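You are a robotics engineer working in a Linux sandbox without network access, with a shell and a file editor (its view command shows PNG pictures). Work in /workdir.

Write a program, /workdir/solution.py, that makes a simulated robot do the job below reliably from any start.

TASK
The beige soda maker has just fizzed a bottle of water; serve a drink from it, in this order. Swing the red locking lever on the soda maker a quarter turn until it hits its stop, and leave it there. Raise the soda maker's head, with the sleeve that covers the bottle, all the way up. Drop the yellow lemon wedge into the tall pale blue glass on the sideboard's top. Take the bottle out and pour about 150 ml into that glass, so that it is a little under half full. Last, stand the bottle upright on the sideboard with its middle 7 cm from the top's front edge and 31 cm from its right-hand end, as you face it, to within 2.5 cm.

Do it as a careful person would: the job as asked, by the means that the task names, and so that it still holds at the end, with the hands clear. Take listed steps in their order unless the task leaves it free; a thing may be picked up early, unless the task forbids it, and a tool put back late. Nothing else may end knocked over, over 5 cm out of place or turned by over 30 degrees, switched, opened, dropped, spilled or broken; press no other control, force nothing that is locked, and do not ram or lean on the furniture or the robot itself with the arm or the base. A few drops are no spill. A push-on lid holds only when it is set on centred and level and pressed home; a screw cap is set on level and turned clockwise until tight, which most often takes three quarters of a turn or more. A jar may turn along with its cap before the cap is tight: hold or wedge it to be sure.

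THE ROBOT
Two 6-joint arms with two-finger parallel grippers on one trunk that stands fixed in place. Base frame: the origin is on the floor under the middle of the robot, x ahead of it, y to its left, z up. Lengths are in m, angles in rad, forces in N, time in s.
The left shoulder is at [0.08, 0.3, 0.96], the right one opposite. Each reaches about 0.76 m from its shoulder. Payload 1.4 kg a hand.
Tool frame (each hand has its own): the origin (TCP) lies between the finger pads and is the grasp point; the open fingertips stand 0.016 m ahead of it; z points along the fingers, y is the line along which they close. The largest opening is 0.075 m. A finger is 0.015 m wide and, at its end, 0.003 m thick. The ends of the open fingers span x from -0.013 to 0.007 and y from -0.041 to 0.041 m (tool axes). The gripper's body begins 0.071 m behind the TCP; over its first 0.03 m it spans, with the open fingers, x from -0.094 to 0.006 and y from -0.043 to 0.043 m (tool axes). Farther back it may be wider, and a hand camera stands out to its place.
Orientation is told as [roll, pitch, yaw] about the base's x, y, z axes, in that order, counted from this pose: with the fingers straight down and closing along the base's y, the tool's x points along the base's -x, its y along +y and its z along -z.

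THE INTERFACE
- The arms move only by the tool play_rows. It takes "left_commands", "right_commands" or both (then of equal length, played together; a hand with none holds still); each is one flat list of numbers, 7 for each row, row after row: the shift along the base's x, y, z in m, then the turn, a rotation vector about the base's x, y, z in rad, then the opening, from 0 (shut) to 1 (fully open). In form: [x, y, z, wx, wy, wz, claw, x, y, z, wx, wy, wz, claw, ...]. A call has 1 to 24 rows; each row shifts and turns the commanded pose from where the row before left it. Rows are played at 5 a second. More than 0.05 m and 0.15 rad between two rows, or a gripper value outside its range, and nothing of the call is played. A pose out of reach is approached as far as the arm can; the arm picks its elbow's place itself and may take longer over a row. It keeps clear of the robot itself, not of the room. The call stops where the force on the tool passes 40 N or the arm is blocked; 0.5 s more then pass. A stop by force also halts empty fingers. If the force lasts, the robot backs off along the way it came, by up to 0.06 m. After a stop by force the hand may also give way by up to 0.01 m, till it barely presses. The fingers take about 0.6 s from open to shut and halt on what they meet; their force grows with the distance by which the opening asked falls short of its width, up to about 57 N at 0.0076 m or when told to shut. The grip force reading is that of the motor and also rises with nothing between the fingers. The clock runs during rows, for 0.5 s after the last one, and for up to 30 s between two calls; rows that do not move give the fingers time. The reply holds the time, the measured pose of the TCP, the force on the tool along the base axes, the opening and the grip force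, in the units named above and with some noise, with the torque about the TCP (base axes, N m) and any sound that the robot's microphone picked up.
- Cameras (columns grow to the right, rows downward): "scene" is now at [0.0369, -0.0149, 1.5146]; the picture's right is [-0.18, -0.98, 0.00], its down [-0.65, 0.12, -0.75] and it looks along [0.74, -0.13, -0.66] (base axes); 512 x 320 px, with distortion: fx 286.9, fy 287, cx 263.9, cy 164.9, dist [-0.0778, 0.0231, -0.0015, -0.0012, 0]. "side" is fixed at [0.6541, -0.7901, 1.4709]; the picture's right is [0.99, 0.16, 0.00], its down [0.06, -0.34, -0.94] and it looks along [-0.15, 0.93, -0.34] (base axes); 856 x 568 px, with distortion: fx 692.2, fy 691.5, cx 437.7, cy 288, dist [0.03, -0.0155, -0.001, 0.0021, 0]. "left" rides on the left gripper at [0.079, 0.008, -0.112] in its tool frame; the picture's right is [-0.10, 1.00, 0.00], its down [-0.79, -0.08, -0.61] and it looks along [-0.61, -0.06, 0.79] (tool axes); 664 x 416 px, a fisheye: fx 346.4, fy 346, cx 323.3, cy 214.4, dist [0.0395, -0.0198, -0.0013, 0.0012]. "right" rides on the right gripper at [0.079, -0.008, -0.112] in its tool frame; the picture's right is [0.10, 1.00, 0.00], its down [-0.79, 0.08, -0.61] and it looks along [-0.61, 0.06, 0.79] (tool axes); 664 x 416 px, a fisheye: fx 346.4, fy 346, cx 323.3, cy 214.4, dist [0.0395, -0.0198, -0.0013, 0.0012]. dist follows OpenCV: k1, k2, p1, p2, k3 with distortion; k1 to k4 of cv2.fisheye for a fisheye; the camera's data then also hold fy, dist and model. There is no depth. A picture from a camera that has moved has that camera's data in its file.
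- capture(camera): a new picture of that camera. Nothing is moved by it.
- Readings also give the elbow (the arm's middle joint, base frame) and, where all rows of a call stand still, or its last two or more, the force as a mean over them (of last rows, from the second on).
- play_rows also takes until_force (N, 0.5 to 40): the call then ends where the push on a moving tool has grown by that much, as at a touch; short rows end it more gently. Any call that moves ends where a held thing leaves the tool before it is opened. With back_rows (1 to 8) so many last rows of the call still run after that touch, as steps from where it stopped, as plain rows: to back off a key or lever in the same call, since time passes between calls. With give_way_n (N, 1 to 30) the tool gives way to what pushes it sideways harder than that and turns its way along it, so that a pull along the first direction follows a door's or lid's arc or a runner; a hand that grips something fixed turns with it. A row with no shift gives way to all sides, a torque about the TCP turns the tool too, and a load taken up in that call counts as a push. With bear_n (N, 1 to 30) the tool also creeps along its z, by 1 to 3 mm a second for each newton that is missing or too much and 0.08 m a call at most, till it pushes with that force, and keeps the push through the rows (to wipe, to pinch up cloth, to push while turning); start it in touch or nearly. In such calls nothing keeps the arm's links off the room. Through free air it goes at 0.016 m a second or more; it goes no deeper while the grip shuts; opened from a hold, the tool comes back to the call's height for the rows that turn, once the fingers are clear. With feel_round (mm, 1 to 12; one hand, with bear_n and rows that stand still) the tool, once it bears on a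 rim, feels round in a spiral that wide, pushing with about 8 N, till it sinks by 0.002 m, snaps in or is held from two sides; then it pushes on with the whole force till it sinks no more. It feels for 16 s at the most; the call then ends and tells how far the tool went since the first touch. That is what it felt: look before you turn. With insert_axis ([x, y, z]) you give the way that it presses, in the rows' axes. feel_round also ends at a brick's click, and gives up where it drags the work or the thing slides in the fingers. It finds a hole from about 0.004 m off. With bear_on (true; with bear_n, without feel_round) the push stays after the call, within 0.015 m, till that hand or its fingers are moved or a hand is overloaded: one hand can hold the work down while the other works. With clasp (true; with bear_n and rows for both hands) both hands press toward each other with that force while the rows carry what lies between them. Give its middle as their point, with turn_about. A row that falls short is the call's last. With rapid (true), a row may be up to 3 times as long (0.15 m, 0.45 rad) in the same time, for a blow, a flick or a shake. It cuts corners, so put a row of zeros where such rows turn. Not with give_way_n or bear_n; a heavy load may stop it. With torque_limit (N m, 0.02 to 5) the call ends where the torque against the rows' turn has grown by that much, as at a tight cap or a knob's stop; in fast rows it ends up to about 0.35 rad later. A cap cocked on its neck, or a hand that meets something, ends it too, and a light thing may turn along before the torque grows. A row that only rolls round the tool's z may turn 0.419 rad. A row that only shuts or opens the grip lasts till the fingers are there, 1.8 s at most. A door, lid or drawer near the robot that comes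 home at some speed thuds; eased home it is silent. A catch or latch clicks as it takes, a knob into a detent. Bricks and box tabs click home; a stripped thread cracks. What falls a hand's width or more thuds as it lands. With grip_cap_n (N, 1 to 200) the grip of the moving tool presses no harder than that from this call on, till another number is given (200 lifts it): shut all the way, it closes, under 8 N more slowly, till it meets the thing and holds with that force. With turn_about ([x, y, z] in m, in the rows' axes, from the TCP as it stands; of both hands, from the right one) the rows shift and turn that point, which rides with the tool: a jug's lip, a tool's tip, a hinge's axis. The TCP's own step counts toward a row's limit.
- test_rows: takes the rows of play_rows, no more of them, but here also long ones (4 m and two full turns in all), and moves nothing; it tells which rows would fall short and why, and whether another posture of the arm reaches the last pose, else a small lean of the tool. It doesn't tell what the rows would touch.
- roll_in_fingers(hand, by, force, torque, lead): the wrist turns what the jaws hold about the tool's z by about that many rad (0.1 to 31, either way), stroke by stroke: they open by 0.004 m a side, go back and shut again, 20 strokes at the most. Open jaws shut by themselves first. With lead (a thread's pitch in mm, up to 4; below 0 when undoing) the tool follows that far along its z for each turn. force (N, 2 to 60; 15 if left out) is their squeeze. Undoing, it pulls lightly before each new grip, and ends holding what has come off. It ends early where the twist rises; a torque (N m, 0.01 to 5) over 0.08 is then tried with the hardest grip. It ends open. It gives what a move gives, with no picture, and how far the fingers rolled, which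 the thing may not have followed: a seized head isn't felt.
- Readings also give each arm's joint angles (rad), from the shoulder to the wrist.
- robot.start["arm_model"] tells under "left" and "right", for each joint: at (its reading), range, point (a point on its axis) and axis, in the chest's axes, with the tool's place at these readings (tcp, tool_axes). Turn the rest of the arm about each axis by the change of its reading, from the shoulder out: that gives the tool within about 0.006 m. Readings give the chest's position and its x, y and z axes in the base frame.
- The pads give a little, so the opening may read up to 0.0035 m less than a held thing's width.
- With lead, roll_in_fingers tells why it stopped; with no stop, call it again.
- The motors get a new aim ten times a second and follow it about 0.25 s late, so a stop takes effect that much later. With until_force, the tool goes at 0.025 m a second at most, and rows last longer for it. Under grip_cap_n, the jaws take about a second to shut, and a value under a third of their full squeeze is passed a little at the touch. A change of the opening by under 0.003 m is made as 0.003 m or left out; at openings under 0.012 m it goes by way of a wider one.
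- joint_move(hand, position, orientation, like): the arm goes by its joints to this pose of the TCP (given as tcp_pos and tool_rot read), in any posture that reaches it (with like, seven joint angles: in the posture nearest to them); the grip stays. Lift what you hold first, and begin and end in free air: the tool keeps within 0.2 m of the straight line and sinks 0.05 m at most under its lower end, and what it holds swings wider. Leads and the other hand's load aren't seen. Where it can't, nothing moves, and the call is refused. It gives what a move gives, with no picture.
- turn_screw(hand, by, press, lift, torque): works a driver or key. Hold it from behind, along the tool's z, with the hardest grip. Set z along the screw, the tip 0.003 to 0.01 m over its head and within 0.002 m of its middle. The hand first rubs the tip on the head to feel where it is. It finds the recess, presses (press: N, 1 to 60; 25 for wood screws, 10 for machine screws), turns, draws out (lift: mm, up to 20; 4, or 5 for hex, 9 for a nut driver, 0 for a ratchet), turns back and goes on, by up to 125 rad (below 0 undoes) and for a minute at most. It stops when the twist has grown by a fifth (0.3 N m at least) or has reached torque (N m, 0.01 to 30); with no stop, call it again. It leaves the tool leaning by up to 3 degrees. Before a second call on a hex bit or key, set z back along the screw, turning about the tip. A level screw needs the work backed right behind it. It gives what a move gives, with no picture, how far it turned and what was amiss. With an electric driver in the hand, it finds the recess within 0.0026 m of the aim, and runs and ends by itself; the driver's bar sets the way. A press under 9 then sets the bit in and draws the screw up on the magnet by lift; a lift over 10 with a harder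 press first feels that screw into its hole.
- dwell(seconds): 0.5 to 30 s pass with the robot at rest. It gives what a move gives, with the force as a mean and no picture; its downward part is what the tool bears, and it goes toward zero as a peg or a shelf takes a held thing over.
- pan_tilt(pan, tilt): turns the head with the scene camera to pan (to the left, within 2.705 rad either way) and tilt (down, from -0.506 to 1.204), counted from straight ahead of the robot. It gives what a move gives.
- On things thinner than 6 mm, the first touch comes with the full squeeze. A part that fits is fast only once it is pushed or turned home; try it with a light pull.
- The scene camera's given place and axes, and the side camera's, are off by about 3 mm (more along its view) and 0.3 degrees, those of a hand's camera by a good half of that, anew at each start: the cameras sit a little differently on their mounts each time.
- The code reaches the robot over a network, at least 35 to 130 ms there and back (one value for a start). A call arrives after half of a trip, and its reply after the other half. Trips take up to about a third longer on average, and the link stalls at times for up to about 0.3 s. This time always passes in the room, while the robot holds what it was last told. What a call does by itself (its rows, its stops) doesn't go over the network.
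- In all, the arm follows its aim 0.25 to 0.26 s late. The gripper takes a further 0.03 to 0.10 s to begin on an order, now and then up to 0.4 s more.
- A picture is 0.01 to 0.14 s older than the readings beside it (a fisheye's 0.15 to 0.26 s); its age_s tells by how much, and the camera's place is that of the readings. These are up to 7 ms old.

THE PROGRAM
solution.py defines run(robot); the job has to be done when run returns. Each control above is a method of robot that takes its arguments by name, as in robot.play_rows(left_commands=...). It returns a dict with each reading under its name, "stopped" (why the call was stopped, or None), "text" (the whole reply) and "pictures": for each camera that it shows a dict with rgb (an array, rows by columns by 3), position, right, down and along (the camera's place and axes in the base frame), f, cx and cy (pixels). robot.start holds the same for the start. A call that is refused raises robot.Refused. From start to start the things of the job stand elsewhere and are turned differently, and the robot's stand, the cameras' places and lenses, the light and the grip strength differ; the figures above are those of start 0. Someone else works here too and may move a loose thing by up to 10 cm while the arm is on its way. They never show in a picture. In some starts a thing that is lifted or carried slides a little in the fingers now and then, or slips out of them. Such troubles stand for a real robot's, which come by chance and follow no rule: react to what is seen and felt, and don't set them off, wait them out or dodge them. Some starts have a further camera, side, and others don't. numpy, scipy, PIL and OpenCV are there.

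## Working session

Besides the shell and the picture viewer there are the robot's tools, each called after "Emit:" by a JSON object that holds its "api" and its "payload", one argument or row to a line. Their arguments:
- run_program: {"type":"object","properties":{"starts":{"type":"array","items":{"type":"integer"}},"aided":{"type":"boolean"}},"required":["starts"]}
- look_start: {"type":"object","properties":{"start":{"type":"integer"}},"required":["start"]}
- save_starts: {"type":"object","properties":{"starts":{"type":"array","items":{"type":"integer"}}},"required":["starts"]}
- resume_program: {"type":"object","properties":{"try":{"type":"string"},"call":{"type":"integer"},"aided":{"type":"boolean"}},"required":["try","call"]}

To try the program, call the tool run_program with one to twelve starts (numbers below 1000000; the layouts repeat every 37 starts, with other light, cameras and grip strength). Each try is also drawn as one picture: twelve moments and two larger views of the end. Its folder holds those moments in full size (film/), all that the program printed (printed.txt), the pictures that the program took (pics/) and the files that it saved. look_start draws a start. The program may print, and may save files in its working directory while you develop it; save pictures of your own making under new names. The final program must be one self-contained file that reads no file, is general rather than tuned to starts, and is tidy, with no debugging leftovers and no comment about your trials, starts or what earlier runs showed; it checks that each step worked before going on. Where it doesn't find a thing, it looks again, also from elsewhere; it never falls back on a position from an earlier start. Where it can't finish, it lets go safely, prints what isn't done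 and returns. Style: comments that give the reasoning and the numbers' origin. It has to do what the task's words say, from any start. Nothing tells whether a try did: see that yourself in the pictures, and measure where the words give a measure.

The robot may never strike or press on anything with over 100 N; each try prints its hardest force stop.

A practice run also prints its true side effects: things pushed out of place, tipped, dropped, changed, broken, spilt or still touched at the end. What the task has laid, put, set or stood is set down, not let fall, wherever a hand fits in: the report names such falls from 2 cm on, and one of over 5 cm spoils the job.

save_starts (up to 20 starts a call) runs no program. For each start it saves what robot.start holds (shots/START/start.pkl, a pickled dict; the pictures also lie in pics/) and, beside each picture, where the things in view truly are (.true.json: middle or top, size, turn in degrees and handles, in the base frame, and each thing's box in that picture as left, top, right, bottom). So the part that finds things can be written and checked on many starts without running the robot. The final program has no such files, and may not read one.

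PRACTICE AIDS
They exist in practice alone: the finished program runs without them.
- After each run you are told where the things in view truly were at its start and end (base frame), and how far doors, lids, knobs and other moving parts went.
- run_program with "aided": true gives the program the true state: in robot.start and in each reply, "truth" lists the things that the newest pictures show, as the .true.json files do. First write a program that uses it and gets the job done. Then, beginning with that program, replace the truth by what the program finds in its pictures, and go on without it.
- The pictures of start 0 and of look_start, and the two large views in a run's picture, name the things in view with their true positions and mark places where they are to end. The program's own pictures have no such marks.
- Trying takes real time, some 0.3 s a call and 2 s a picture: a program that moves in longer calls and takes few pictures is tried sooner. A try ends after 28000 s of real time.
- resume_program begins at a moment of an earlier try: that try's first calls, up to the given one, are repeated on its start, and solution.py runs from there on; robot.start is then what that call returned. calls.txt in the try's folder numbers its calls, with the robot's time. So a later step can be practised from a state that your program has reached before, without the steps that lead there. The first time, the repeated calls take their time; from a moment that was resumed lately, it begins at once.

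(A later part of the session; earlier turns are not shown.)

```bash
cd /workdir && wc -l src/*.py && cat build.sh && cat src/10_geom.py src/20_vision.py
```

```text
  217 src/10_geom.py
  270 src/20_vision.py
  112 src/25_things.py
  236 src/30_arm.py
  177 src/40_finding.py
  212 src/50_workplace.py
  172 src/60_maker.py
  221 src/70_lemon.py
  234 src/80_bottle.py
   19 src/90_run.py
 1870 total
#!/bin/bash
# build.sh extra.py : the program + development harness ; build.sh : the final program
cd /workdir
cat src/*.py > /tmp/final.py; cp /tmp/final.py dev/lib.py
cat /tmp/final.py "$@" > solution.py
python3 -m py_compile solution.py && echo built
import functools
import itertools
import re

import cv2
import numpy as np
from scipy.ndimage import gaussian_filter, maximum_filter
from scipy.spatial import ConvexHull
from scipy.spatial.transform import Rotation


class Trouble(Exception):
    """A step that can't be done or didn't work."""


# ---------------------------------------------------------------- small geometry

UP = np.array([0.0, 0.0, 1.0])
deg = np.radians


def unit(v):
    return v / (np.linalg.norm(v, axis=-1, keepdims=True) + 1e-12)


def turn(v):
    return Rotation.from_rotvec(v).as_matrix()


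def turn_of(R):
    return Rotation.from_matrix(R).as_rotvec()


def about(axis, angle):
    """Rotation about the x (0), y (1) or z (2) axis; the angle may be an array."""
    c, s = np.cos(angle), np.sin(angle)
    R = np.zeros(np.shape(angle) + (3, 3))
    i, j = (axis + 1) % 3, (axis + 2) % 3
    R[..., axis, axis], R[..., i, i], R[..., j, j], R[..., j, i], R[..., i, j] = 1, c, c, s, -s
    return R


def heading(angle):
    return np.array([np.cos(angle), np.sin(angle), 0.0])


def level(v):
    """The level direction that v points in."""
    return unit(v * [1, 1, 0])


def azimuth(v):
    return np.arctan2(v[1], v[0])


def wrap(angle):
    return (angle + np.pi) % (2 * np.pi) - np.pi


FINGERS_DOWN = np.diag([-1.0, 1.0, -1.0])


def aim(yaw, pitch, roll=0.0):
    """Tool axes with the fingers along yaw, pitch above level; at roll 0 the camera hangs below."""
    return about(2, yaw) @ about(1, -np.pi / 2 - pitch) @ FINGERS_DOWN @ about(2, roll)


def between(a, b, step=0.01, angle=0.06):
    """Poses (place, axes) on the straight way from a to b, without a."""
    d, w = b[0] - a[0], turn_of(b[1] @ a[1].T)
    n = max(1, int(np.ceil(max(np.linalg.norm(d) / step, np.linalg.norm(w) / angle))))
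    return [(a[0] + d * k / n, turn(w * k / n) @ a[1]) for k in range(1, n + 1)]


def along(poses, step=0.01, angle=0.06):
    return poses[:1] + [p for a, b in zip(poses, poses[1:]) for p in between(a, b, step, angle)]


# ---------------------------------------------------------------- the arms' kinematics and shape
# Lengths and ranges are those of robot.start["arm_model"], without its idle third joint.

SIDE = {"left": 1.0, "right": -1.0}
UPPER_ARM, FOREARM, FOREARM_KINK, WRIST = 0.264, 0.2522, 0.240, 0.0741
WRIST_TO_TCP = np.array([0.0441, 0.0, 0.1662])
JOINT_LOW = np.array([-2.583, -1.536, 0.035, -1.536, 0.035, -2.059])
JOINT_HIGH = np.array([3.019, 2.059, 3.054, 1.536, 3.107, 2.059])
FULL_GAP = 0.075


def mount(side):
    return np.array([0.06, 0.3 * SIDE[side], 0.96])


def bearing(side, point):
    return azimuth(point - mount(side))


def stance_of(side, poses):
    """Each pose as the arm's swing, the knuckle's reach and height, and the wrist's pitch, yaw and roll."""
    P, R = np.array([p[0] for p in poses]), np.array([p[1] for p in poses])
    W = P - R @ WRIST_TO_TCP - mount(side)
    swing = np.arctan2(W[:, 1], W[:, 0])
    R = about(2, -swing) @ R
    x, z = R[:, :, 0], R[:, :, 2]
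    tip = (np.arctan2(z[:, 0], z[:, 2]) + np.pi / 2) % (2 * np.pi) - np.pi / 2
    x0 = np.stack([np.cos(tip), 0 * tip, -np.sin(tip)], 1)
    return np.stack([swing, np.hypot(W[:, 0], W[:, 1]) - WRIST * np.sin(tip), W[:, 2] - WRIST * np.cos(tip), tip,
                     np.arcsin(np.clip(z[:, 1], -1, 1)),
                     np.arctan2((x * np.cross(z, x0)).sum(1), (x * x0).sum(1))], 1)


def poses_of(side, stances):
    swing, r, h, tip, yaw, roll = np.transpose(stances)
    R = about(2, swing) @ about(1, tip) @ about(0, -yaw) @ about(2, roll)
    r, h = r + WRIST * np.sin(tip), h + WRIST * np.cos(tip)
    return list(zip(mount(side) + np.stack([r * np.cos(swing), r * np.sin(swing), h], 1) + R @ WRIST_TO_TCP, R))


def joints_for(side, poses):
    """Joint angles (elbow up) for each pose, and the spare reach in m (below 0: out of reach)."""
    s, (swing, r, h, tip, yaw, roll) = SIDE[side], stance_of(side, poses).T
    span = np.hypot(r - 0.02, h)
    bend = np.arccos(np.clip((span ** 2 - UPPER_ARM ** 2 - FOREARM ** 2) / (2 * UPPER_ARM * FOREARM), -1, 1))
    lean = np.arctan2(r - 0.02, h) - np.arctan2(FOREARM * np.sin(bend), UPPER_ARM + FOREARM * np.cos(bend))
    Q = np.stack([-s * swing, lean, bend + FOREARM_KINK, tip - lean - bend - FOREARM_KINK,
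                  np.pi / 2 + s * yaw, -s * roll], 1)
    # A radian short of a joint's end counts like 0.1 m of reach.
    spare = np.minimum(UPPER_ARM + FOREARM - span, 0.1 * np.minimum(Q - JOINT_LOW, JOINT_HIGH - Q).min(1))
    return Q, spare


def links_at(side, Q):
    """The TCP's places and axes for rows of joint angles, and balls that fill the arm up to the wrist."""
    s, Q = SIDE[side], np.atleast_2d(Q)
    swing = about(2, -s * Q[:, 0])

    def ray_at(angle):
        return (swing @ np.stack([np.sin(angle), 0 * angle, np.cos(angle)], 1)[..., None])[..., 0]

    tip = Q[:, 1] + Q[:, 2] + Q[:, 3]
    shoulder = mount(side) + 0.02 * swing[:, :, 0]
    elbow = shoulder + UPPER_ARM * ray_at(Q[:, 1])
    knuckle = elbow + FOREARM * ray_at(Q[:, 1] + Q[:, 2] - FOREARM_KINK)
    wrist = knuckle + WRIST * ray_at(tip)
    R = swing @ about(1, tip) @ about(0, -s * (Q[:, 4] - np.pi / 2)) @ about(2, -s * Q[:, 5])
    heel, outward = elbow + 0.06 * ray_at(Q[:, 1] + Q[:, 2] - np.pi / 2), ray_at(tip - np.pi / 2)
    balls = [shoulder + (elbow - shoulder) * t for t in (0.35, 0.55, 0.75, 1.0)]
    balls += [heel + (knuckle - heel) * t for t in np.linspace(0, 1, 7)]
    balls += [(knuckle + wrist) / 2, wrist + 0.045 * outward, wrist + 0.07 * outward]
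    return wrist + R @ WRIST_TO_TCP, R, np.stack(balls, 1)


# Radii of those balls, measured in pictures: upper arm, elbow, forearm, wrist and its motor.
LINK_RADII = np.array([0.04] * 3 + [0.055] + [0.04] * 7 + [0.038, 0.04, 0.04])
# Sections of a finger, measured likewise: z, x from, x to, thickness. It is a tapering plate.
FINGER = np.array([[0.016, -0.009, 0.006, 0.003], [-0.012, -0.028, 0.008, 0.007],
                   [-0.055, -0.060, 0.011, 0.024], [-0.080, -0.075, 0.011, 0.024]])


def finger_points(gap, sign, depths=FINGER[:, 0], across=2):
    cut = [[np.interp(-z, -FINGER[:, 0], FINGER[:, k]) for k in (1, 2, 3)] for z in depths]
    return np.array([[x, sign * y, z] for z, (x0, x1, thick) in zip(depths, cut)
                     for x in np.linspace(x0, x1, across) for y in (gap / 2, gap / 2 + thick)])


def inside_finger(local):
    """How far points of the tool frame lie within the fingers' outline, seen along the line of closing."""
    x, z = local[..., 0], local[..., 2]
    x0, x1 = (np.interp(-z, -FINGER[:, 0], FINGER[:, k]) for k in (1, 2))
    return np.minimum(np.minimum(0.83 * (x - x0), x1 - x), FINGER[0, 0] - z)  # that edge slants by 34 degrees


@functools.lru_cache(None)
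def hand_balls(side, gap):
    """Balls (x, y, z, radius in the tool frame) that fill a hand: fingers, body, motor and camera."""
    depths = [0.016, 0.004, -0.012, -0.026, -0.04, -0.055, -0.07]
    balls = [[*p, 0.001] for sign in (1, -1) for p in finger_points(gap, sign, depths, 3)]
    balls += [[x, y, -0.086, 0.016] for x in (-0.079, -0.056, -0.032, -0.009) for y in (-0.028, 0, 0.028)]
    balls += [[-0.044, 0, z, 0.036] for z in (-0.115, -0.145, -0.175)]
    balls += [[x, 0.005 * SIDE[side], -0.122, 0.009] for x in (0.0, 0.017, 0.034, 0.051, 0.068)]
    return np.array(balls + [[0.086, 0.008 * SIDE[side], -0.12, 0.021]])


# ---------------------------------------------------------------- what is in the way

def block(middle, yaw, half_a, half_b, low, high, corner=0.0):
    """An upright box with rounded upright edges, as a row of numbers."""
    return [middle[0], middle[1], yaw, half_a, half_b, low, high, corner]


def post(middle, radius, low, high):
    return block(middle, 0.0, radius, radius, low, high, radius)


def distance_to(blocks, P):
    """Signed distance from each point to the nearest block."""
    x, y, yaw, half_a, half_b, low, high, corner = np.asarray(blocks).T
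    dx, dy = P[..., 0, None] - x, P[..., 1, None] - y
    a = np.abs(dx * np.cos(yaw) + dy * np.sin(yaw)) - half_a + corner
    b = np.abs(dy * np.cos(yaw) - dx * np.sin(yaw)) - half_b + corner
    flat = np.hypot(np.maximum(a, 0), np.maximum(b, 0)) + np.minimum(np.maximum(a, b), 0) - corner
    tall = np.maximum(low - P[..., 2, None], P[..., 2, None] - high)
    return (np.hypot(np.maximum(flat, 0), np.maximum(tall, 0)) + np.minimum(np.maximum(flat, tall), 0)).min(-1)


def gaps_to(blocks, poses, balls):
    """For each pose, the least gap between the blocks and balls that ride with the tool."""
    centres = np.array([p + balls[:, :3] @ R.T for p, R in poses])
    return (distance_to(blocks, centres) - balls[:, 3]).min(1)


def clearance(side, poses, balls, blocks):
    """The same for the whole arm. Its links count 0.01 m thicker, since no camera checks where they are."""
    links = links_at(side, joints_for(side, poses)[0])[2]
    return np.minimum(gaps_to(blocks, poses, balls), (distance_to(blocks, links) - LINK_RADII - 0.01).min(1))


# ---------------------------------------------------------------- pictures

class View:
    """A picture with its camera. hidden marks pixels that show the robot itself."""

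    def __init__(self, camera):
        self.rgb, self.f = camera["rgb"], camera["f"]
        self.eye = np.asarray(camera["position"], float)
        self.axes = np.array([camera["right"], camera["down"], camera["along"]], float)
        self.focal = np.array([self.f, camera.get("fy", self.f)])
        self.centre = np.array([camera["cx"], camera["cy"]])
        self.fisheye = camera.get("model") == "fisheye"
        self.k = np.r_[camera.get("dist", []), np.zeros(5)]
        self.height, self.width = self.rgb.shape[:2]
        self.hidden = np.zeros((self.height, self.width), np.uint8)
        # Logarithms make the light's strength and cast drop out of all differences.
        # The channels are brightness, red against blue, and green against the two.
        r, g, b = np.moveaxis(np.log(self.rgb.astype(np.float32) + 12), 2, 0)
        self.tones = cv2.GaussianBlur(np.dstack([(r + g + b) / 3, 2 * (r - b), 2 * g - r - b]), (0, 0), 0.7)
        self._edges = None

    def _bend(self, a, b):
        k1, k2, p1, p2, k3 = self.k[:5]
        rr = a * a + b * b
        return (1 + rr * (k1 + rr * (k2 + rr * k3)), 2 * p1 * a * b + p2 * (rr + 2 * a * a),
                p1 * (rr + 2 * b * b) + 2 * p2 * a * b)

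    def _swell(self, angle):
        return np.polyval([*self.k[3::-1], 1], angle * angle)

    def pixel(self, P):
        x, y, z = np.moveaxis((np.asarray(P) - self.eye) @ self.axes.T, -1, 0)
        if self.fisheye:
            r = np.hypot(x, y) + 1e-12
            angle = np.minimum(np.arctan2(r, z), 1.6)
            u, v = np.array([x, y]) / r * angle * self._swell(angle)
        else:
            z = np.maximum(z, 0.4 * np.hypot(x, y) + 1e-6)  # the lens model holds only near the picture
            scale, du, dv = self._bend(x / z, y / z)
            u, v = x / z * scale + du, y / z * scale + dv
        return np.stack([u, v], -1) * self.focal + self.centre

    def ray(self, pixels):
        u, v = np.moveaxis((np.asarray(pixels, float) - self.centre) / self.focal, -1, 0)
        if self.fisheye:
            angle = r = np.hypot(u, v) + 1e-12
            for _ in range(10):
                angle = r / self._swell(angle)
            d = [u / r * np.sin(angle), v / r * np.sin(angle), np.cos(angle)]
        else:
            a, b = u, v
            for _ in range(20):
                scale, du, dv = self._bend(a, b)
                a, b = (u - du) / scale, (v - dv) / scale
            d = [a, b, np.ones_like(a)]
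        return unit(np.stack(d, -1) @ self.axes)

    def on_level(self, pixels, z):
        d = self.ray(pixels)
        return self.eye + d * (z - self.eye[2]) / d[..., 2:]

    def correct(self, shift, twist):
        """Move the camera to where it was found to be."""
        self.eye, self.axes = self.eye + shift, self.axes @ twist.T

    def sample(self, pixels, image=None):
        q = np.asarray(pixels, np.float32)
        return cv2.remap(self.tones if image is None else image, q[..., 0], q[..., 1], cv2.INTER_LINEAR,
                         borderMode=cv2.BORDER_REPLICATE)

    def shows(self, pixels, margin=3):
        u, v = np.moveaxis(np.round(pixels).astype(int), -1, 0)
        inside = (u >= margin) & (u < self.width - margin) & (v >= margin) & (v < self.height - margin)
        return inside & (self.hidden[np.clip(v, 0, self.height - 1), np.clip(u, 0, self.width - 1)] == 0)

    def rim(self, solid):
        """Indices of the corners on a convex solid's outline."""
        d = solid - self.eye
        w = unit(unit(d).mean(0))
        u = unit(np.cross(w, [0.01, 0.02, 1.0]))
        flat = np.stack([d @ u, d @ np.cross(w, u)], 1) / np.maximum(d @ w, 1e-3)[:, None]
        return ConvexHull(flat, qhull_options="QJ").vertices

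    def cover(self, solid, grow=0):
        """Mask of the pixels that a convex solid covers."""
        corners = solid[self.rim(solid)]
        loop = np.linspace(corners, np.roll(corners, -1, 0), 8, endpoint=False, axis=1).reshape(-1, 3)
        mask = np.zeros_like(self.hidden)
        cv2.fillPoly(mask, [np.round(self.pixel(loop)).astype(np.int32)], 1)
        return cv2.dilate(mask, np.ones((2 * grow + 1,) * 2, np.uint8))

    def edges(self):
        """Twelve maps, one per direction, of how clear an edge across that direction is (0 to 1)."""
        if self._edges is None:
            soft = cv2.GaussianBlur(self.tones, (0, 0), 0.8)
            gx, gy = cv2.Sobel(soft, -1, 1, 0) / 8, cv2.Sobel(soft, -1, 0, 1) / 8
            size = [np.linalg.norm(gx * np.float32(np.cos(t)) + gy * np.float32(np.sin(t)), axis=2)
                    for t in np.arange(12) * np.pi / 12]
            lead = [np.maximum(size[k] - 1.5 * size[k - 6], 0) * (self.hidden == 0) for k in range(12)]
            self._edges = np.array([cv2.GaussianBlur(e / (e + 0.03), (0, 0), 1.2) for e in lead])
        return self._edges

    def blobs(self, mask, least):
        """The pixels (u, v) of each patch of the mask, largest first."""
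        count, labels, stats, _ = cv2.connectedComponentsWithStats((mask & (self.hidden == 0)).astype(np.uint8))
        order = sorted((k for k in range(1, count) if stats[k, 4] >= least), key=lambda k: -stats[k, 4])
        return [np.argwhere(labels == k)[:, ::-1] for k in order]


# ---------------------------------------------------------------- fitting shapes to a picture's edges
# A shape is a function from a few numbers (place, turn, ...) to named convex solids. Those whose
# name begins with "clear" hide nothing.

def rounded_box(a, b, z, corner=0.0, edge=0.0):
    """Corners of a box over the ranges a, b, z; corner rounds its upright edges, edge its level ones."""
    steps = [(edge - edge * np.cos(t), edge - edge * np.sin(t)) for t in (deg([0, 45, 90]) if edge else [0])]
    middles = [(a[1] - corner, b[1] - corner), (a[0] + corner, b[1] - corner),
               (a[0] + corner, b[0] + corner), (a[1] - corner, b[0] + corner)]
    return np.array([[ma + (corner - inset) * np.cos(t), mb + (corner - inset) * np.sin(t), level]
                     for rise, inset in steps for level in (z[0] + rise, z[1] - rise)
                     for k, (ma, mb) in enumerate(middles)
                     for t in deg(90 * k + np.linspace(0, 90, 5 if corner else 1))])


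def lathe(*profile):
    """Corners of a round solid from (radius, height) pairs."""
    t = np.arange(32) * np.pi / 16
    return np.concatenate([np.stack([r * np.cos(t), r * np.sin(t), z + 0 * t], 1) for r, z in profile])


def behind(solid, eye, P):
    """Which points the solid hides from the eye. It counts 1.5 mm smaller, so as not to hide its own skin."""
    planes = ConvexHull(solid).equations
    near, far = (Q @ planes[:, :3].T + planes[:, 3] + 0.0015 for Q in (eye, P))
    t = near / (near - far + 1e-12)
    enters, leaves = np.where((near > 0) & (far < 0), t, 0).max(1), np.where((near < 0) & (far > 0), t, 1).min(1)
    return (enters < leaves) & ~((near > 0) & (far > 0)).any(1)


class Outline:
    """Points along the visible outlines of solids, which can be followed as the solids move."""

    def __init__(self, view, solids, spacing):
        self.view, rows, first = view, [], 0
        for k, solid in enumerate(solids.values()):
            i = view.rim(solid)
            j, d = np.roll(i, -1), solid - view.eye
            length = np.linalg.norm(unit(d[j]) - unit(d[i]), axis=1) * view.f
            ends = np.r_[0, np.cumsum(length)]
            s = np.arange(spacing / 2, ends[-1], spacing)
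            e = np.searchsorted(ends, s) - 1
            t, far = (s - ends[e]) / length[e], np.linalg.norm(d, axis=1)
            t = t * far[i[e]] / (t * far[i[e]] + (1 - t) * far[j[e]])
            rows.append([i[e] + first, j[e] + first, t, np.full(len(t), k)])
            first += len(solid)
        self.i, self.j, self.t, part = (np.concatenate(column) for column in zip(*rows))
        P = self.points(solids)
        keep = view.shows(view.pixel(P)) & ((P - view.eye) @ view.axes[2] > 0.02)
        for k, (name, solid) in enumerate(solids.items()):
            if not name.startswith("clear"):
                others = keep & (part != k)
                keep[others] = ~behind(solid, view.eye, P[others])
        self.i, self.j, self.t = self.i[keep], self.j[keep], self.t[keep]
        self.names = np.array(list(solids))[part[keep]]
        self.pixels = view.pixel(P[keep])
        self.tangents = unit(view.pixel(self.points(solids, 1e-3)) - self.pixels)
        self.normals = self.tangents @ [[0, 1], [-1, 0]]
        self.kinds = np.round(np.arctan2(self.normals[:, 1], self.normals[:, 0]) * 12 / np.pi).astype(int) % 12

    def points(self, solids, further=0.0):
        V = np.concatenate(list(solids.values()))
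        return V[self.i] + (self.t[:, None] + further) * (V[self.j] - V[self.i])

    def slopes(self, shape, x, spread):
        """The points' pixels at x, and how far they move for one spread of each number."""
        at = [self.view.pixel(self.points(shape(x + 0.01 * dx))) for dx in np.vstack([0 * spread, np.diag(spread)])]
        return at[0], 100 * (np.stack(at[1:], 2) - at[0][..., None])

    def steps(self, reach):
        """Along each point's normal: the offsets of the picture's edges, and their clearness (0 to 1)."""
        s = np.arange(-reach - 1, reach + 1.01, 0.5)
        across = self.pixels[:, None] + s[:, None] * self.normals[:, None]
        tones = np.mean([self.view.sample(across + a * self.tangents[:, None]) for a in (-1.5, 0, 1.5)], 0)
        g = np.linalg.norm(tones[:, 2:] - tones[:, :-2], axis=2)
        a, b, c = g[:, :-2], g[:, 1:-1], g[:, 2:]
        offsets = s[2:-2] + 0.25 * np.clip((c - a) / np.maximum(2 * b - a - c, 1e-6), -1, 1)
        return offsets, np.where((b >= a) & (b > c), b * b / (b * b + 0.04 ** 2), 0)


class Fit:
    """The numbers x found, how well each outline point lies on an edge (0 to 1), and x's uncertainty."""

    def __init__(self, x, hits=np.zeros(0), names=np.zeros(0, str), error=None):
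        self.x, self.hits, self.names, self.error = x, hits, names, error
        self.score = float(hits.mean()) if len(hits) else 0.0

    def part(self, name):
        hits = self.hits[np.char.startswith(self.names, name)]
        return float(hits.mean()) if len(hits) >= 4 else 0.0


def settle(view, shape, x, guess, spread, widths=(3.0, 1.8, 1.1), spacing=3.0):
    """Pull the outline onto the edges near it, in ever narrower bands (px); guess +- spread is the prior."""
    for width in widths:
        line = Outline(view, shape(x), spacing)
        if len(line.pixels) < 10:
            return Fit(x)
        A = np.einsum("ij,ijk->ik", line.normals, line.slopes(shape, x, spread)[1])
        offsets, clearness = line.steps(int(3 * width) + 2)
        z = np.zeros(len(x))
        for _ in range(6):
            pull = clearness * np.exp(-0.5 * ((offsets - (A @ z)[:, None]) / width) ** 2)
            total = pull.sum(1)
            # Neighbouring points err alike, so four of them count as one.
            weight = total / (total + 0.25) / (4 * width ** 2)
            H = A.T @ (A * weight[:, None]) + np.eye(len(x))
            z = np.linalg.solve(H, A.T @ (weight * (pull * offsets).sum(1) / (total + 1e-9)) + (guess - x) / spread)
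        x = x + z * spread
    return Fit(x, pull.max(1), line.names, np.sqrt(np.diag(np.linalg.inv(H))) * spread)


def seek(view, shape, guesses, spread, reach, tries=4):
    """Slide the outline of each guess over the picture by up to reach px, and settle it from the best places.

    The first guess is the likeliest, and the middle of the prior."""
    line = Outline(view, shape(guesses[0]), 7.0)
    if len(line.pixels) < 8:
        return Fit(guesses[0])
    pad = reach + 40
    maps = np.pad(view.edges(), ((0, 0), (pad, pad), (pad, pad)))
    places = []
    for x in guesses:
        q = view.pixel(line.points(shape(x)))
        cells = np.clip(np.round(q).astype(int), -39, [view.width + 38, view.height + 38]) + pad
        match = sum(maps[k, v - reach:v + reach + 1:2, u - reach:u + reach + 1:2]
                    for k, (u, v) in zip(line.kinds, cells))
        for v, u in np.argwhere((match == maximum_filter(match, 5)) & (match > 0.8 * match.max())):
            places.append((match[v, u], x, q + [2 * u - reach, 2 * v - reach]))
    tried, fits = [], [Fit(guesses[0])]
    for _, x, q in sorted(places, key=lambda place: -place[0]):
        if len(tried) < tries and all(np.abs(q - other).mean() > 2.5 for other in tried):
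            tried.append(q)
            for _ in range(2):
                pixels, A = line.slopes(shape, x, spread)
                A, miss = A.reshape(-1, len(x)) / 6, (q - pixels).ravel() / 6
                x = x + spread * np.linalg.solve(A.T @ A + np.eye(len(x)), A.T @ miss + (guesses[0] - x) / spread)
            fits.append(settle(view, shape, x, guesses[0], spread))
    return max(fits, key=lambda fit: fit.score)


def as_seen(solids, eye, x):
    """The solids as they appear if the camera is off by the shift x[:3] and the turn x[3:6]."""
    R = turn(x[3:6])
    return {name: eye + (solid - eye - x[:3]) @ R for name, solid in solids.items()}




def camera_error(view, solids, shift, twist):
    """Fit how far the camera is off, which may be by about that shift and turn.

    Sliding the outline stands in for two of the turns. The third turn and the shifts are tried in ever finer steps."""
    spread, best = np.repeat([shift, twist], 3), Fit(np.zeros(6))
    steps = np.array([np.r_[shift * np.array(s[:3]), twist * s[3] * view.axes[2]]
                      for s in itertools.product((0, -1, 1), repeat=4)])
    for share in (1.3, 0.45):
        reach = int(2 * share * view.f * twist) + 8
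        fit = seek(view, lambda x: as_seen(solids, view.eye, x), best.x + share * steps, spread, reach)
        best = max(best, fit, key=lambda fit: fit.score)
    return best
```

```bash
cd /workdir && cat src/25_things.py src/30_arm.py
```

```text
# ---------------------------------------------------------------- the things
# Their sizes were measured in calibrated pictures. Where they stand is always seen anew.

TOP = 0.86  # height of the sideboard's top
# The maker's frame: origin under the nozzle, a toward its back, b to its left, z from the floor.
PIVOT = np.array([0.050, -0.058, 1.185])  # the lever's shaft, at half height of its red flag
HEAD_TRAVEL = 0.135
TAB_UNDERSIDE = 1.1227
BASE_TOP = 0.874
MAKER_BODY = {
    "base": rounded_box((-0.0705, 0.160), (-0.065, 0.065), (TOP, BASE_TOP), 0.04, 0.003),
    "column": rounded_box((0.0594, 0.1557), (-0.0502, 0.0502), (BASE_TOP, 1.30), 0.0285, 0.0065),
    "rail": rounded_box((0.0577, 0.0604), (-0.0113, 0.0113), (1.09, 1.2895))}
MAKER_HEAD = {
    "head": rounded_box((-0.0493, 0.0562), (-0.04, 0.04), (1.1124, 1.1553), 0.025, 0.0095),
    "tab": rounded_box((-0.0746, -0.0483), (-0.025, 0.025), (TAB_UNDERSIDE, 1.1326), 0.002, 0.002),
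    "collar": lathe((0.0233, 1.1042), (0.0233, 1.1134))}
FLAG = rounded_box((-0.0038, 0.0038), (-0.0305, 0.018), (-0.012, 0.012), 0.002, 0.002)
LATCH_TOP, HEAD_UNDERSIDE = 1.168, 1.1124
# The bottle, from its foot up: body, cone and neck.
BOTTLE_R, NECK_R, SHOULDER_H, NECK_H, BOTTLE_H = 0.04, 0.0165, 0.1575, 0.213, 0.23
BOTTLE = {"clear bottle": lathe((BOTTLE_R, 0), (BOTTLE_R, SHOULDER_H), (NECK_R, NECK_H))}
GLASS_R, RIM, GLASS_FLOOR = 0.036, TOP + 0.13, TOP + 0.008
GLASS = {"clear glass": lathe((0.0317, TOP), (GLASS_R, RIM)),
         "clear glass, outer rim": lathe((GLASS_R, RIM - 3e-4), (GLASS_R, RIM)),
         "clear glass, inner rim": lathe((0.0337, RIM - 3e-4), (0.0337, RIM))}
LEMON = rounded_box((-0.021, 0.021), (-0.006, 0.006), (TOP, TOP + 0.014), 0.0055)
LEMON_Z = TOP + 0.007
SLAB, TOP_DEPTH = 0.02, 0.5  # the thickness of the sideboard's top, and from its front edge to the wall


def moved(solids, place):
    return {name: place + solid for name, solid in solids.items()}


def glass_inside(z):
    """The glass's inner radius at that height."""
    return np.interp(z, [GLASS_FLOOR, RIM], [0.0287, 0.0335])


def glass_holds(z):
    """The ml in the glass with the water at that height: a cone's frustum, less 5 ml for the wedge."""
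    r0, r = glass_inside(GLASS_FLOOR), glass_inside(z)
    return 1e6 * np.pi / 3 * (z - GLASS_FLOOR) * (r0 * r0 + r0 * r + r * r) - 5


def tilt_that_leaves(ml):
    """The bottle's tilt at which so much lies under its lip, summed over slices of its inside."""
    z, x = np.arange(0.004, BOTTLE_H, 0.001)[:, None], np.arange(-BOTTLE_R, BOTTLE_R, 0.0005)
    lip = NECK_R - 0.0025
    r = np.interp(z, [SHOULDER_H, NECK_H], [BOTTLE_R - 0.001, lip])
    cells = np.sqrt(np.maximum(r * r - x * x, 0))  # twice this in m, by 1 by 0.5 mm, is this in ml
    tilts = deg(np.arange(100, 39, -1.0))
    return np.interp(ml, [cells[(z - BOTTLE_H) * np.cos(t) < (x - lip) * np.sin(t)].sum() for t in tilts], tilts)


class Frame:
    """Where a thing stands and which way it faces."""

    def __init__(self, x, y, yaw=0.0):
        self.origin, self.yaw = np.array([x, y, 0.0]), yaw

    def place(self, local):
        return self.origin + np.asarray(local) @ about(2, self.yaw).T

    def local(self, point):
        return (np.asarray(point) - self.origin) @ about(2, self.yaw)


class Maker(Frame):
    def __init__(self, x, y, yaw, lever=0.0, lift=0.0):
        super().__init__(x, y, yaw)
        self.lever, self.lift = lever, lift

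    def solids(self, bottle=True):
        parts = {**MAKER_BODY, **moved(MAKER_HEAD, self.lift * UP), "flag": PIVOT + FLAG @ about(2, self.lever).T,
                 **(moved(BOTTLE, BASE_TOP * UP) if bottle else {})}
        return {name: self.place(solid) for name, solid in parts.items()}

    def changed(self, **numbers):
        x, y, _ = self.origin
        return Maker(**{"x": x, "y": y, "yaw": self.yaw, "lever": self.lever, "lift": self.lift, **numbers})

    def body_blocks(self):
        return [block(self.place([0.045, 0, 0]), self.yaw, 0.115, 0.065, TOP, BASE_TOP, 0.04),
                block(self.place([0.107, 0, 0]), self.yaw, 0.05, 0.05, TOP, 1.30, 0.028),
                block(self.place([0.075, -0.055, 0]), self.yaw, 0.032, 0.014, 1.14, 1.153)]  # the lever's bracket

    def head_blocks(self):
        """Head, collar, fizz button, nozzle and, last, the tab."""
        z = self.lift
        return [block(self.place([0.003, 0, 0]), self.yaw, 0.053, 0.04, 1.119 + z, 1.148 + z, 0.025),
                block(self.place([0.003, 0, 0]), self.yaw, 0.048, 0.035, HEAD_UNDERSIDE + z, 1.156 + z, 0.02),
                post(self.origin, 0.0233, 1.104 + z, 1.12 + z),
                post(self.place([0.005, 0, 0]), 0.022, 1.15 + z, 1.164 + z),
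                post(self.origin, 0.003, 0.976 + z, 1.11 + z),
                block(self.place([-0.06, 0, 0]), self.yaw, 0.015, 0.025, TAB_UNDERSIDE + z, 1.133 + z)]

    def lever_blocks(self):
        """The red flag and the steel latch under it."""
        yaw = self.yaw + self.lever
        pivot, left = self.place(PIVOT), heading(yaw + np.pi / 2)
        return [block(pivot - 0.006 * left, yaw, 0.004, 0.0245, 1.173, 1.197),
                block(pivot + 0.017 * left, yaw, 0.005, 0.023, 1.156, LATCH_TOP)]


def bottle_blocks(foot):
    z = foot[2]
    return [post(foot, BOTTLE_R, z, z + 0.172), post(foot, 0.034, z, z + 0.192), post(foot, 0.026, z, z + NECK_H),
            post(foot, NECK_R, z, z + BOTTLE_H)]


# ---------------------------------------------------------------- one arm

# The joints act like springs with dry friction. Both were measured against the robot's readings.
STIFFNESS = np.array([80.0, 80.0, 80.0, 16.0, 10.0, 10.0])       # N m per rad
FRICTION = np.array([3.0, 12.5, 7.0, 6.5, 4.5, 4.5]) / 1000      # rad by which a joint stops short
STILL = [0.0] * 6


class Arm:
    """Moves one hand. Poses are true ones: the motors' readings, put right by what the camera found."""

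    def __init__(self, robot, readings, side):
        self.robot, self.readings, self.side = robot, readings, side
        self.error = np.zeros(6)                         # from the stance as read to the true one
        self.opening = min(1.0, self.gap() / FULL_GAP)
        self.load = np.zeros((0, 4))                     # balls that fill what the hand carries
        self.push_at = np.zeros(3)                       # where the push acts, in the tool frame
        self.heard = ""
        self.start_afresh()

    def start_afresh(self):
        self.told = self.read()                          # the pose that the robot last was told
        self.goal = self.told                            # the pose that it is meant to read
        self.lead = (np.zeros(3), np.eye(3))             # what trim() found it has to be told on top
        self.slack = np.zeros(6)                         # the way each joint last went, -1 to 1
        self.push = np.zeros(3)                          # the force that the hand is meant to exert

    def value(self, name):
        return self.readings[f"{self.side}_{name}"]

    def gap(self):
        return float(self.value("finger_gap"))

    def read(self):
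        R = Rotation.from_euler("xyz", self.value("tool_rot")).as_matrix() @ FINGERS_DOWN
        return np.array(self.value("tcp_pos"), float), R

    def true(self, pose):
        return poses_of(self.side, stance_of(self.side, [pose]) + self.error)[0]

    def pose(self):
        return self.true(self.read())

    def meant(self):
        return self.true(self.goal)

    def as_read(self, poses):
        return poses_of(self.side, stance_of(self.side, poses) - self.error)

    def spare(self, poses):
        """The reach that is left at each pose."""
        return np.minimum(joints_for(self.side, poses)[1], joints_for(self.side, self.as_read(poses))[1])

    def balls(self, gap):
        return np.vstack([hand_balls(self.side, round(gap, 3)), self.load])

    def hide_in(self, view):
        """Mask this arm in a picture from another camera; 0.015 m more covers the readings' error."""
        p, R = self.pose()
        links, balls = links_at(self.side, joints_for(self.side, [(p, R)])[0])[2][0], self.balls(self.gap())
        for centre, radius in zip(np.vstack([links, p + balls[:, :3] @ R.T]), np.r_[LINK_RADII, balls[:, 3]]):
            depth = (centre - view.eye) @ view.axes[2]
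            if depth > 0.1:
                u, v = view.pixel(centre)
                cv2.circle(view.hidden, (int(u), int(v)), int((radius + 0.015) * view.f / depth), 1, -1)

    def rows_for(self, q):
        """Rows that bring the joints to q, against their friction and with the push."""
        P, R, _ = links_at(self.side, q + np.vstack([np.zeros(6), 1e-4 * np.eye(6)]))
        spot = P + R @ self.push_at
        torque = (spot[1:] - spot[0]) @ self.push / 1e-4
        q = q + FRICTION * self.slack + torque / STIFFNESS
        (p,), (R,), _ = links_at(self.side, q)
        rows = []
        for p, R in between(self.told, (p + self.lead[0], self.lead[1] @ R), 0.048, 0.145):
            rows.append([*(p - self.told[0]), *turn_of(R @ self.told[1].T)])
            self.told = (p, R)
        return rows

    def rows_through(self, poses, speed, push=None):
        """Rows through the poses at that speed (m/s), while the push changes to the one given."""
        step, angle = speed / 5, min(0.13, speed * 1.2)
        fine = along([self.goal] + self.as_read(poses), min(step / 5, 0.002), angle / 5)
        # Near full stretch the true hand strays from its readings unless the elbow goes slowly.
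        bend = np.maximum(joints_for(self.side, fine)[0][:, 2] - FOREARM_KINK, 0.25)
        cost = np.cumsum([0] + [max(np.linalg.norm(b[0] - a[0]) / step, np.linalg.norm(turn_of(b[1] @ a[1].T)) / angle,
                                    elbow / 0.11) for a, b, elbow in zip(fine, fine[1:], np.abs(np.diff(np.log(bend))))])
        push = self.push if push is None else np.asarray(push, float)
        count = max(1, int(np.ceil(max(cost[-1], np.linalg.norm(push - self.push) / 4))))  # 4 N fill a row
        picks = [np.abs(cost - c).argmin() for c in np.linspace(0, cost[-1], count + 1)[:-1]] + [-1]
        Q, rows = joints_for(self.side, [fine[k] for k in picks])[0], []
        for before, q, self.push in zip(Q, Q[1:], np.linspace(self.push, push, count + 1)[1:]):
            self.slack = np.clip(self.slack + (q - before) / 0.0015, -1, 1)
            rows += self.rows_for(q)
        self.goal = fine[-1]
        return rows

    def play(self, rows, **options):
        """Play rows of (shift, turn), and collect what was heard."""
        for first in range(0, len(rows), 24):
            flat = [float(v) for row in rows[first:first + 24] for v in (*row, self.opening)]
            reply = self.robot.play_rows(**{f"{self.side}_commands": flat}, **options)
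            self.readings.update(reply)
            self.heard += "".join(line for line in reply["text"].splitlines() if line.startswith("heard"))
            short = max(map(float, re.findall(r"short by ([\d.]+) m", reply["text"])), default=0)
            if reply["stopped"] or short > 0.006:
                self.start_afresh()
                raise Trouble(f"the {self.side} hand was stopped: {reply['stopped'] or 'out of reach'}")

    def follow(self, poses, speed=0.1, rest=0, push=None):
        self.play(self.rows_through(poses, speed, push) + [STILL] * rest)

    def hop(self):
        """Go to the pose last worked out by a joint move, which a sagging load can't stop as it stops rows."""
        p, R = self.told
        angles = Rotation.from_matrix(R @ FINGERS_DOWN).as_euler("xyz")
        try:
            self.readings.update(self.robot.joint_move(hand=self.side, position=p.tolist(), orientation=angles.tolist(),
                                                       like=list(self.value("joint angles"))))
        except self.robot.Refused as refusal:
            raise Trouble(f"the {self.side} arm can't go there: {refusal}") from None
        if self.readings["stopped"]:
            raise Trouble(f"the {self.side} hand was stopped with its load: {self.readings['stopped']}")

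    def carry(self, poses, push=None):
        """Go through the poses with a load, in hops so short that it neither sloshes nor swings wide."""
        for pose in along([self.meant()] + poses, 0.08, 0.45)[1:]:
            self.rows_through([pose], 0.1, push)
            self.hop()

    def miss(self):
        """Shift and turn from where the hand reads to where it is meant to."""
        p, R = self.read()
        return self.goal[0] - p, turn_of(self.goal[1] @ R.T)

    def trim(self, within=0.0015, times=3):
        """In free air, make up what the hand still misses its goal by."""
        for _ in range(times):
            d, w = self.miss()
            if np.linalg.norm(d) < within and np.linalg.norm(w) < 12 * within:
                return
            q, now = joints_for(self.side, [self.goal, self.read()])[0]
            self.slack = np.where(np.abs(q - now) > 0.002, np.sign(q - now), self.slack)
            share = min(0.85, 0.02 / np.linalg.norm(d))
            self.lead = (self.lead[0] + share * d, turn(share * w) @ self.lead[1])
            rows = self.rows_for(q)
            self.hop() if self.push.any() else self.play(rows)

    def set_gap(self, gap, **options):
        self.opening = float(np.clip(gap / FULL_GAP, 0, 1))
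        self.play([STILL] * 3, **options)

    def look(self):
        """A picture from this hand, with its own fingers masked. The hand has to be at rest."""
        reply = self.robot.capture(camera=self.side)
        self.readings.update(reply)
        view, (p, R) = View(reply["pictures"][self.side]), self.read()
        body = rounded_box((-0.094, 0.008), (-0.043, 0.043), (-0.16, -0.066))
        for solid in (finger_points(self.gap(), 1), finger_points(self.gap(), -1), body):
            view.hidden |= view.cover(p + solid @ R.T, 6)
        true_p, true_R = self.pose()
        view.correct(true_p + true_R @ R.T @ (view.eye - p) - view.eye, true_R @ R.T)
        return view

    def learn(self, view, x):
        """Take over that the camera of this view was off by the shift x[:3] and the turn x[3:6]."""
        (p, R), twist = self.pose(), turn(x[3:6])
        found = (view.eye + x[:3] + twist @ (p - view.eye), twist @ R)
        self.error = np.subtract(*stance_of(self.side, [found, self.read()]))
        view.correct(x[:3], twist)


# ---------------------------------------------------------------- choosing how to move

class Plan:
    """One way of doing a move: a hand, its opening, its poses, and a cost for being awkward."""

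    def __init__(self, arm, gap, poses, cost=0.0, **details):
        self.arm, self.gap, self.poses, self.cost = arm, gap, poses, cost
        self.__dict__.update(details)

    def gaps(self, blocks, poses=None):
        return clearance(self.arm.side, poses or self.poses, self.arm.balls(self.gap), blocks)


def best_plan(plans, room, wanted=0.005, least_spare=0.007):
    """The cheapest plan that is in reach and touches nothing, or None.

    room(plan) is its least clearance. A plan costs the more the less of that, and of spare reach, it has."""
    for arm in {plan.arm for plan in plans}:
        own = [plan for plan in plans if plan.arm is arm]
        spare = arm.spare([pose for plan in own for pose in plan.poses])
        for plan, plan.spare in zip(own, np.minimum.reduceat(spare, np.cumsum([0] + [len(p.poses) for p in own[:-1]]))):
            plan.cost += np.exp(-max(plan.spare, 0) / 0.012)
    best = None
    for plan in sorted((plan for plan in plans if plan.spare > least_spare), key=lambda plan: plan.cost):
        if best and plan.cost >= best.cost - 0.01:
            break
        plan.room = room(plan)
        plan.cost += np.exp(-max(plan.room, 0) / wanted)
        if plan.room > 0 and (not best or plan.cost < best.cost):
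            best = plan
    return best


def find_way(arm, start, goal, gap, blocks, costs=lambda poses: 0.0):
    """Poses from start to goal, or None. Where the direct way isn't clear, the arm draws in or rises for it."""
    a, b = stance_of(arm.side, [start, goal])
    plans = []
    for inward, up, share in itertools.product((0, 0.03, 0.06, 0.1, 0.15, 0.22), (0, 0.04, 0.09, 0.16), (0.5, 0.25, 0)):
        if inward or up or share == 0.5:
            vias = [a + (b - a) * t + [0, -inward, up, 0, 0, 0] for t in (share, 1 - share)]
            stances = np.concatenate([[a]] + [np.linspace(c, d, 9)[1:] for c, d in zip([a] + vias, vias + [b])])
            poses = poses_of(arm.side, stances)
            steps = np.linalg.norm(np.diff([p for p, _ in poses], axis=0), axis=1)
            plans.append(Plan(arm, gap, poses, 0.8 * steps.sum() + costs(poses), gone=np.r_[0, np.cumsum(steps)]))

    def room(plan):
        # The ends are given, however tight they are, so that clearance counts for less near them.
        gaps, from_end = plan.gaps(blocks), np.minimum(plan.gone, plan.gone[-1] - plan.gone)
        lack = np.maximum(0.03 - np.where(plan.gone < plan.gone[-1] / 2, gaps[0], gaps[-1]), 0)
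        return (gaps + lack * np.maximum(1 - from_end / 0.08, 0)).min() - 0.008

    best = best_plan(plans, room, 0.015, min(0.004, arm.spare([start])[0] - 0.002))
    return best and best.poses[1:]


def thinned(start, poses, step=0.075, angle=0.42):
    """Few of these poses, the last among them, yet so many that they lie within a hop of each other."""
    kept = [start]
    for pose, after in zip(poses, poses[1:]):
        if len(between(kept[-1], after, step, angle)) > 1:
            kept.append(pose)
    return kept[1:] + poses[-1:]
```

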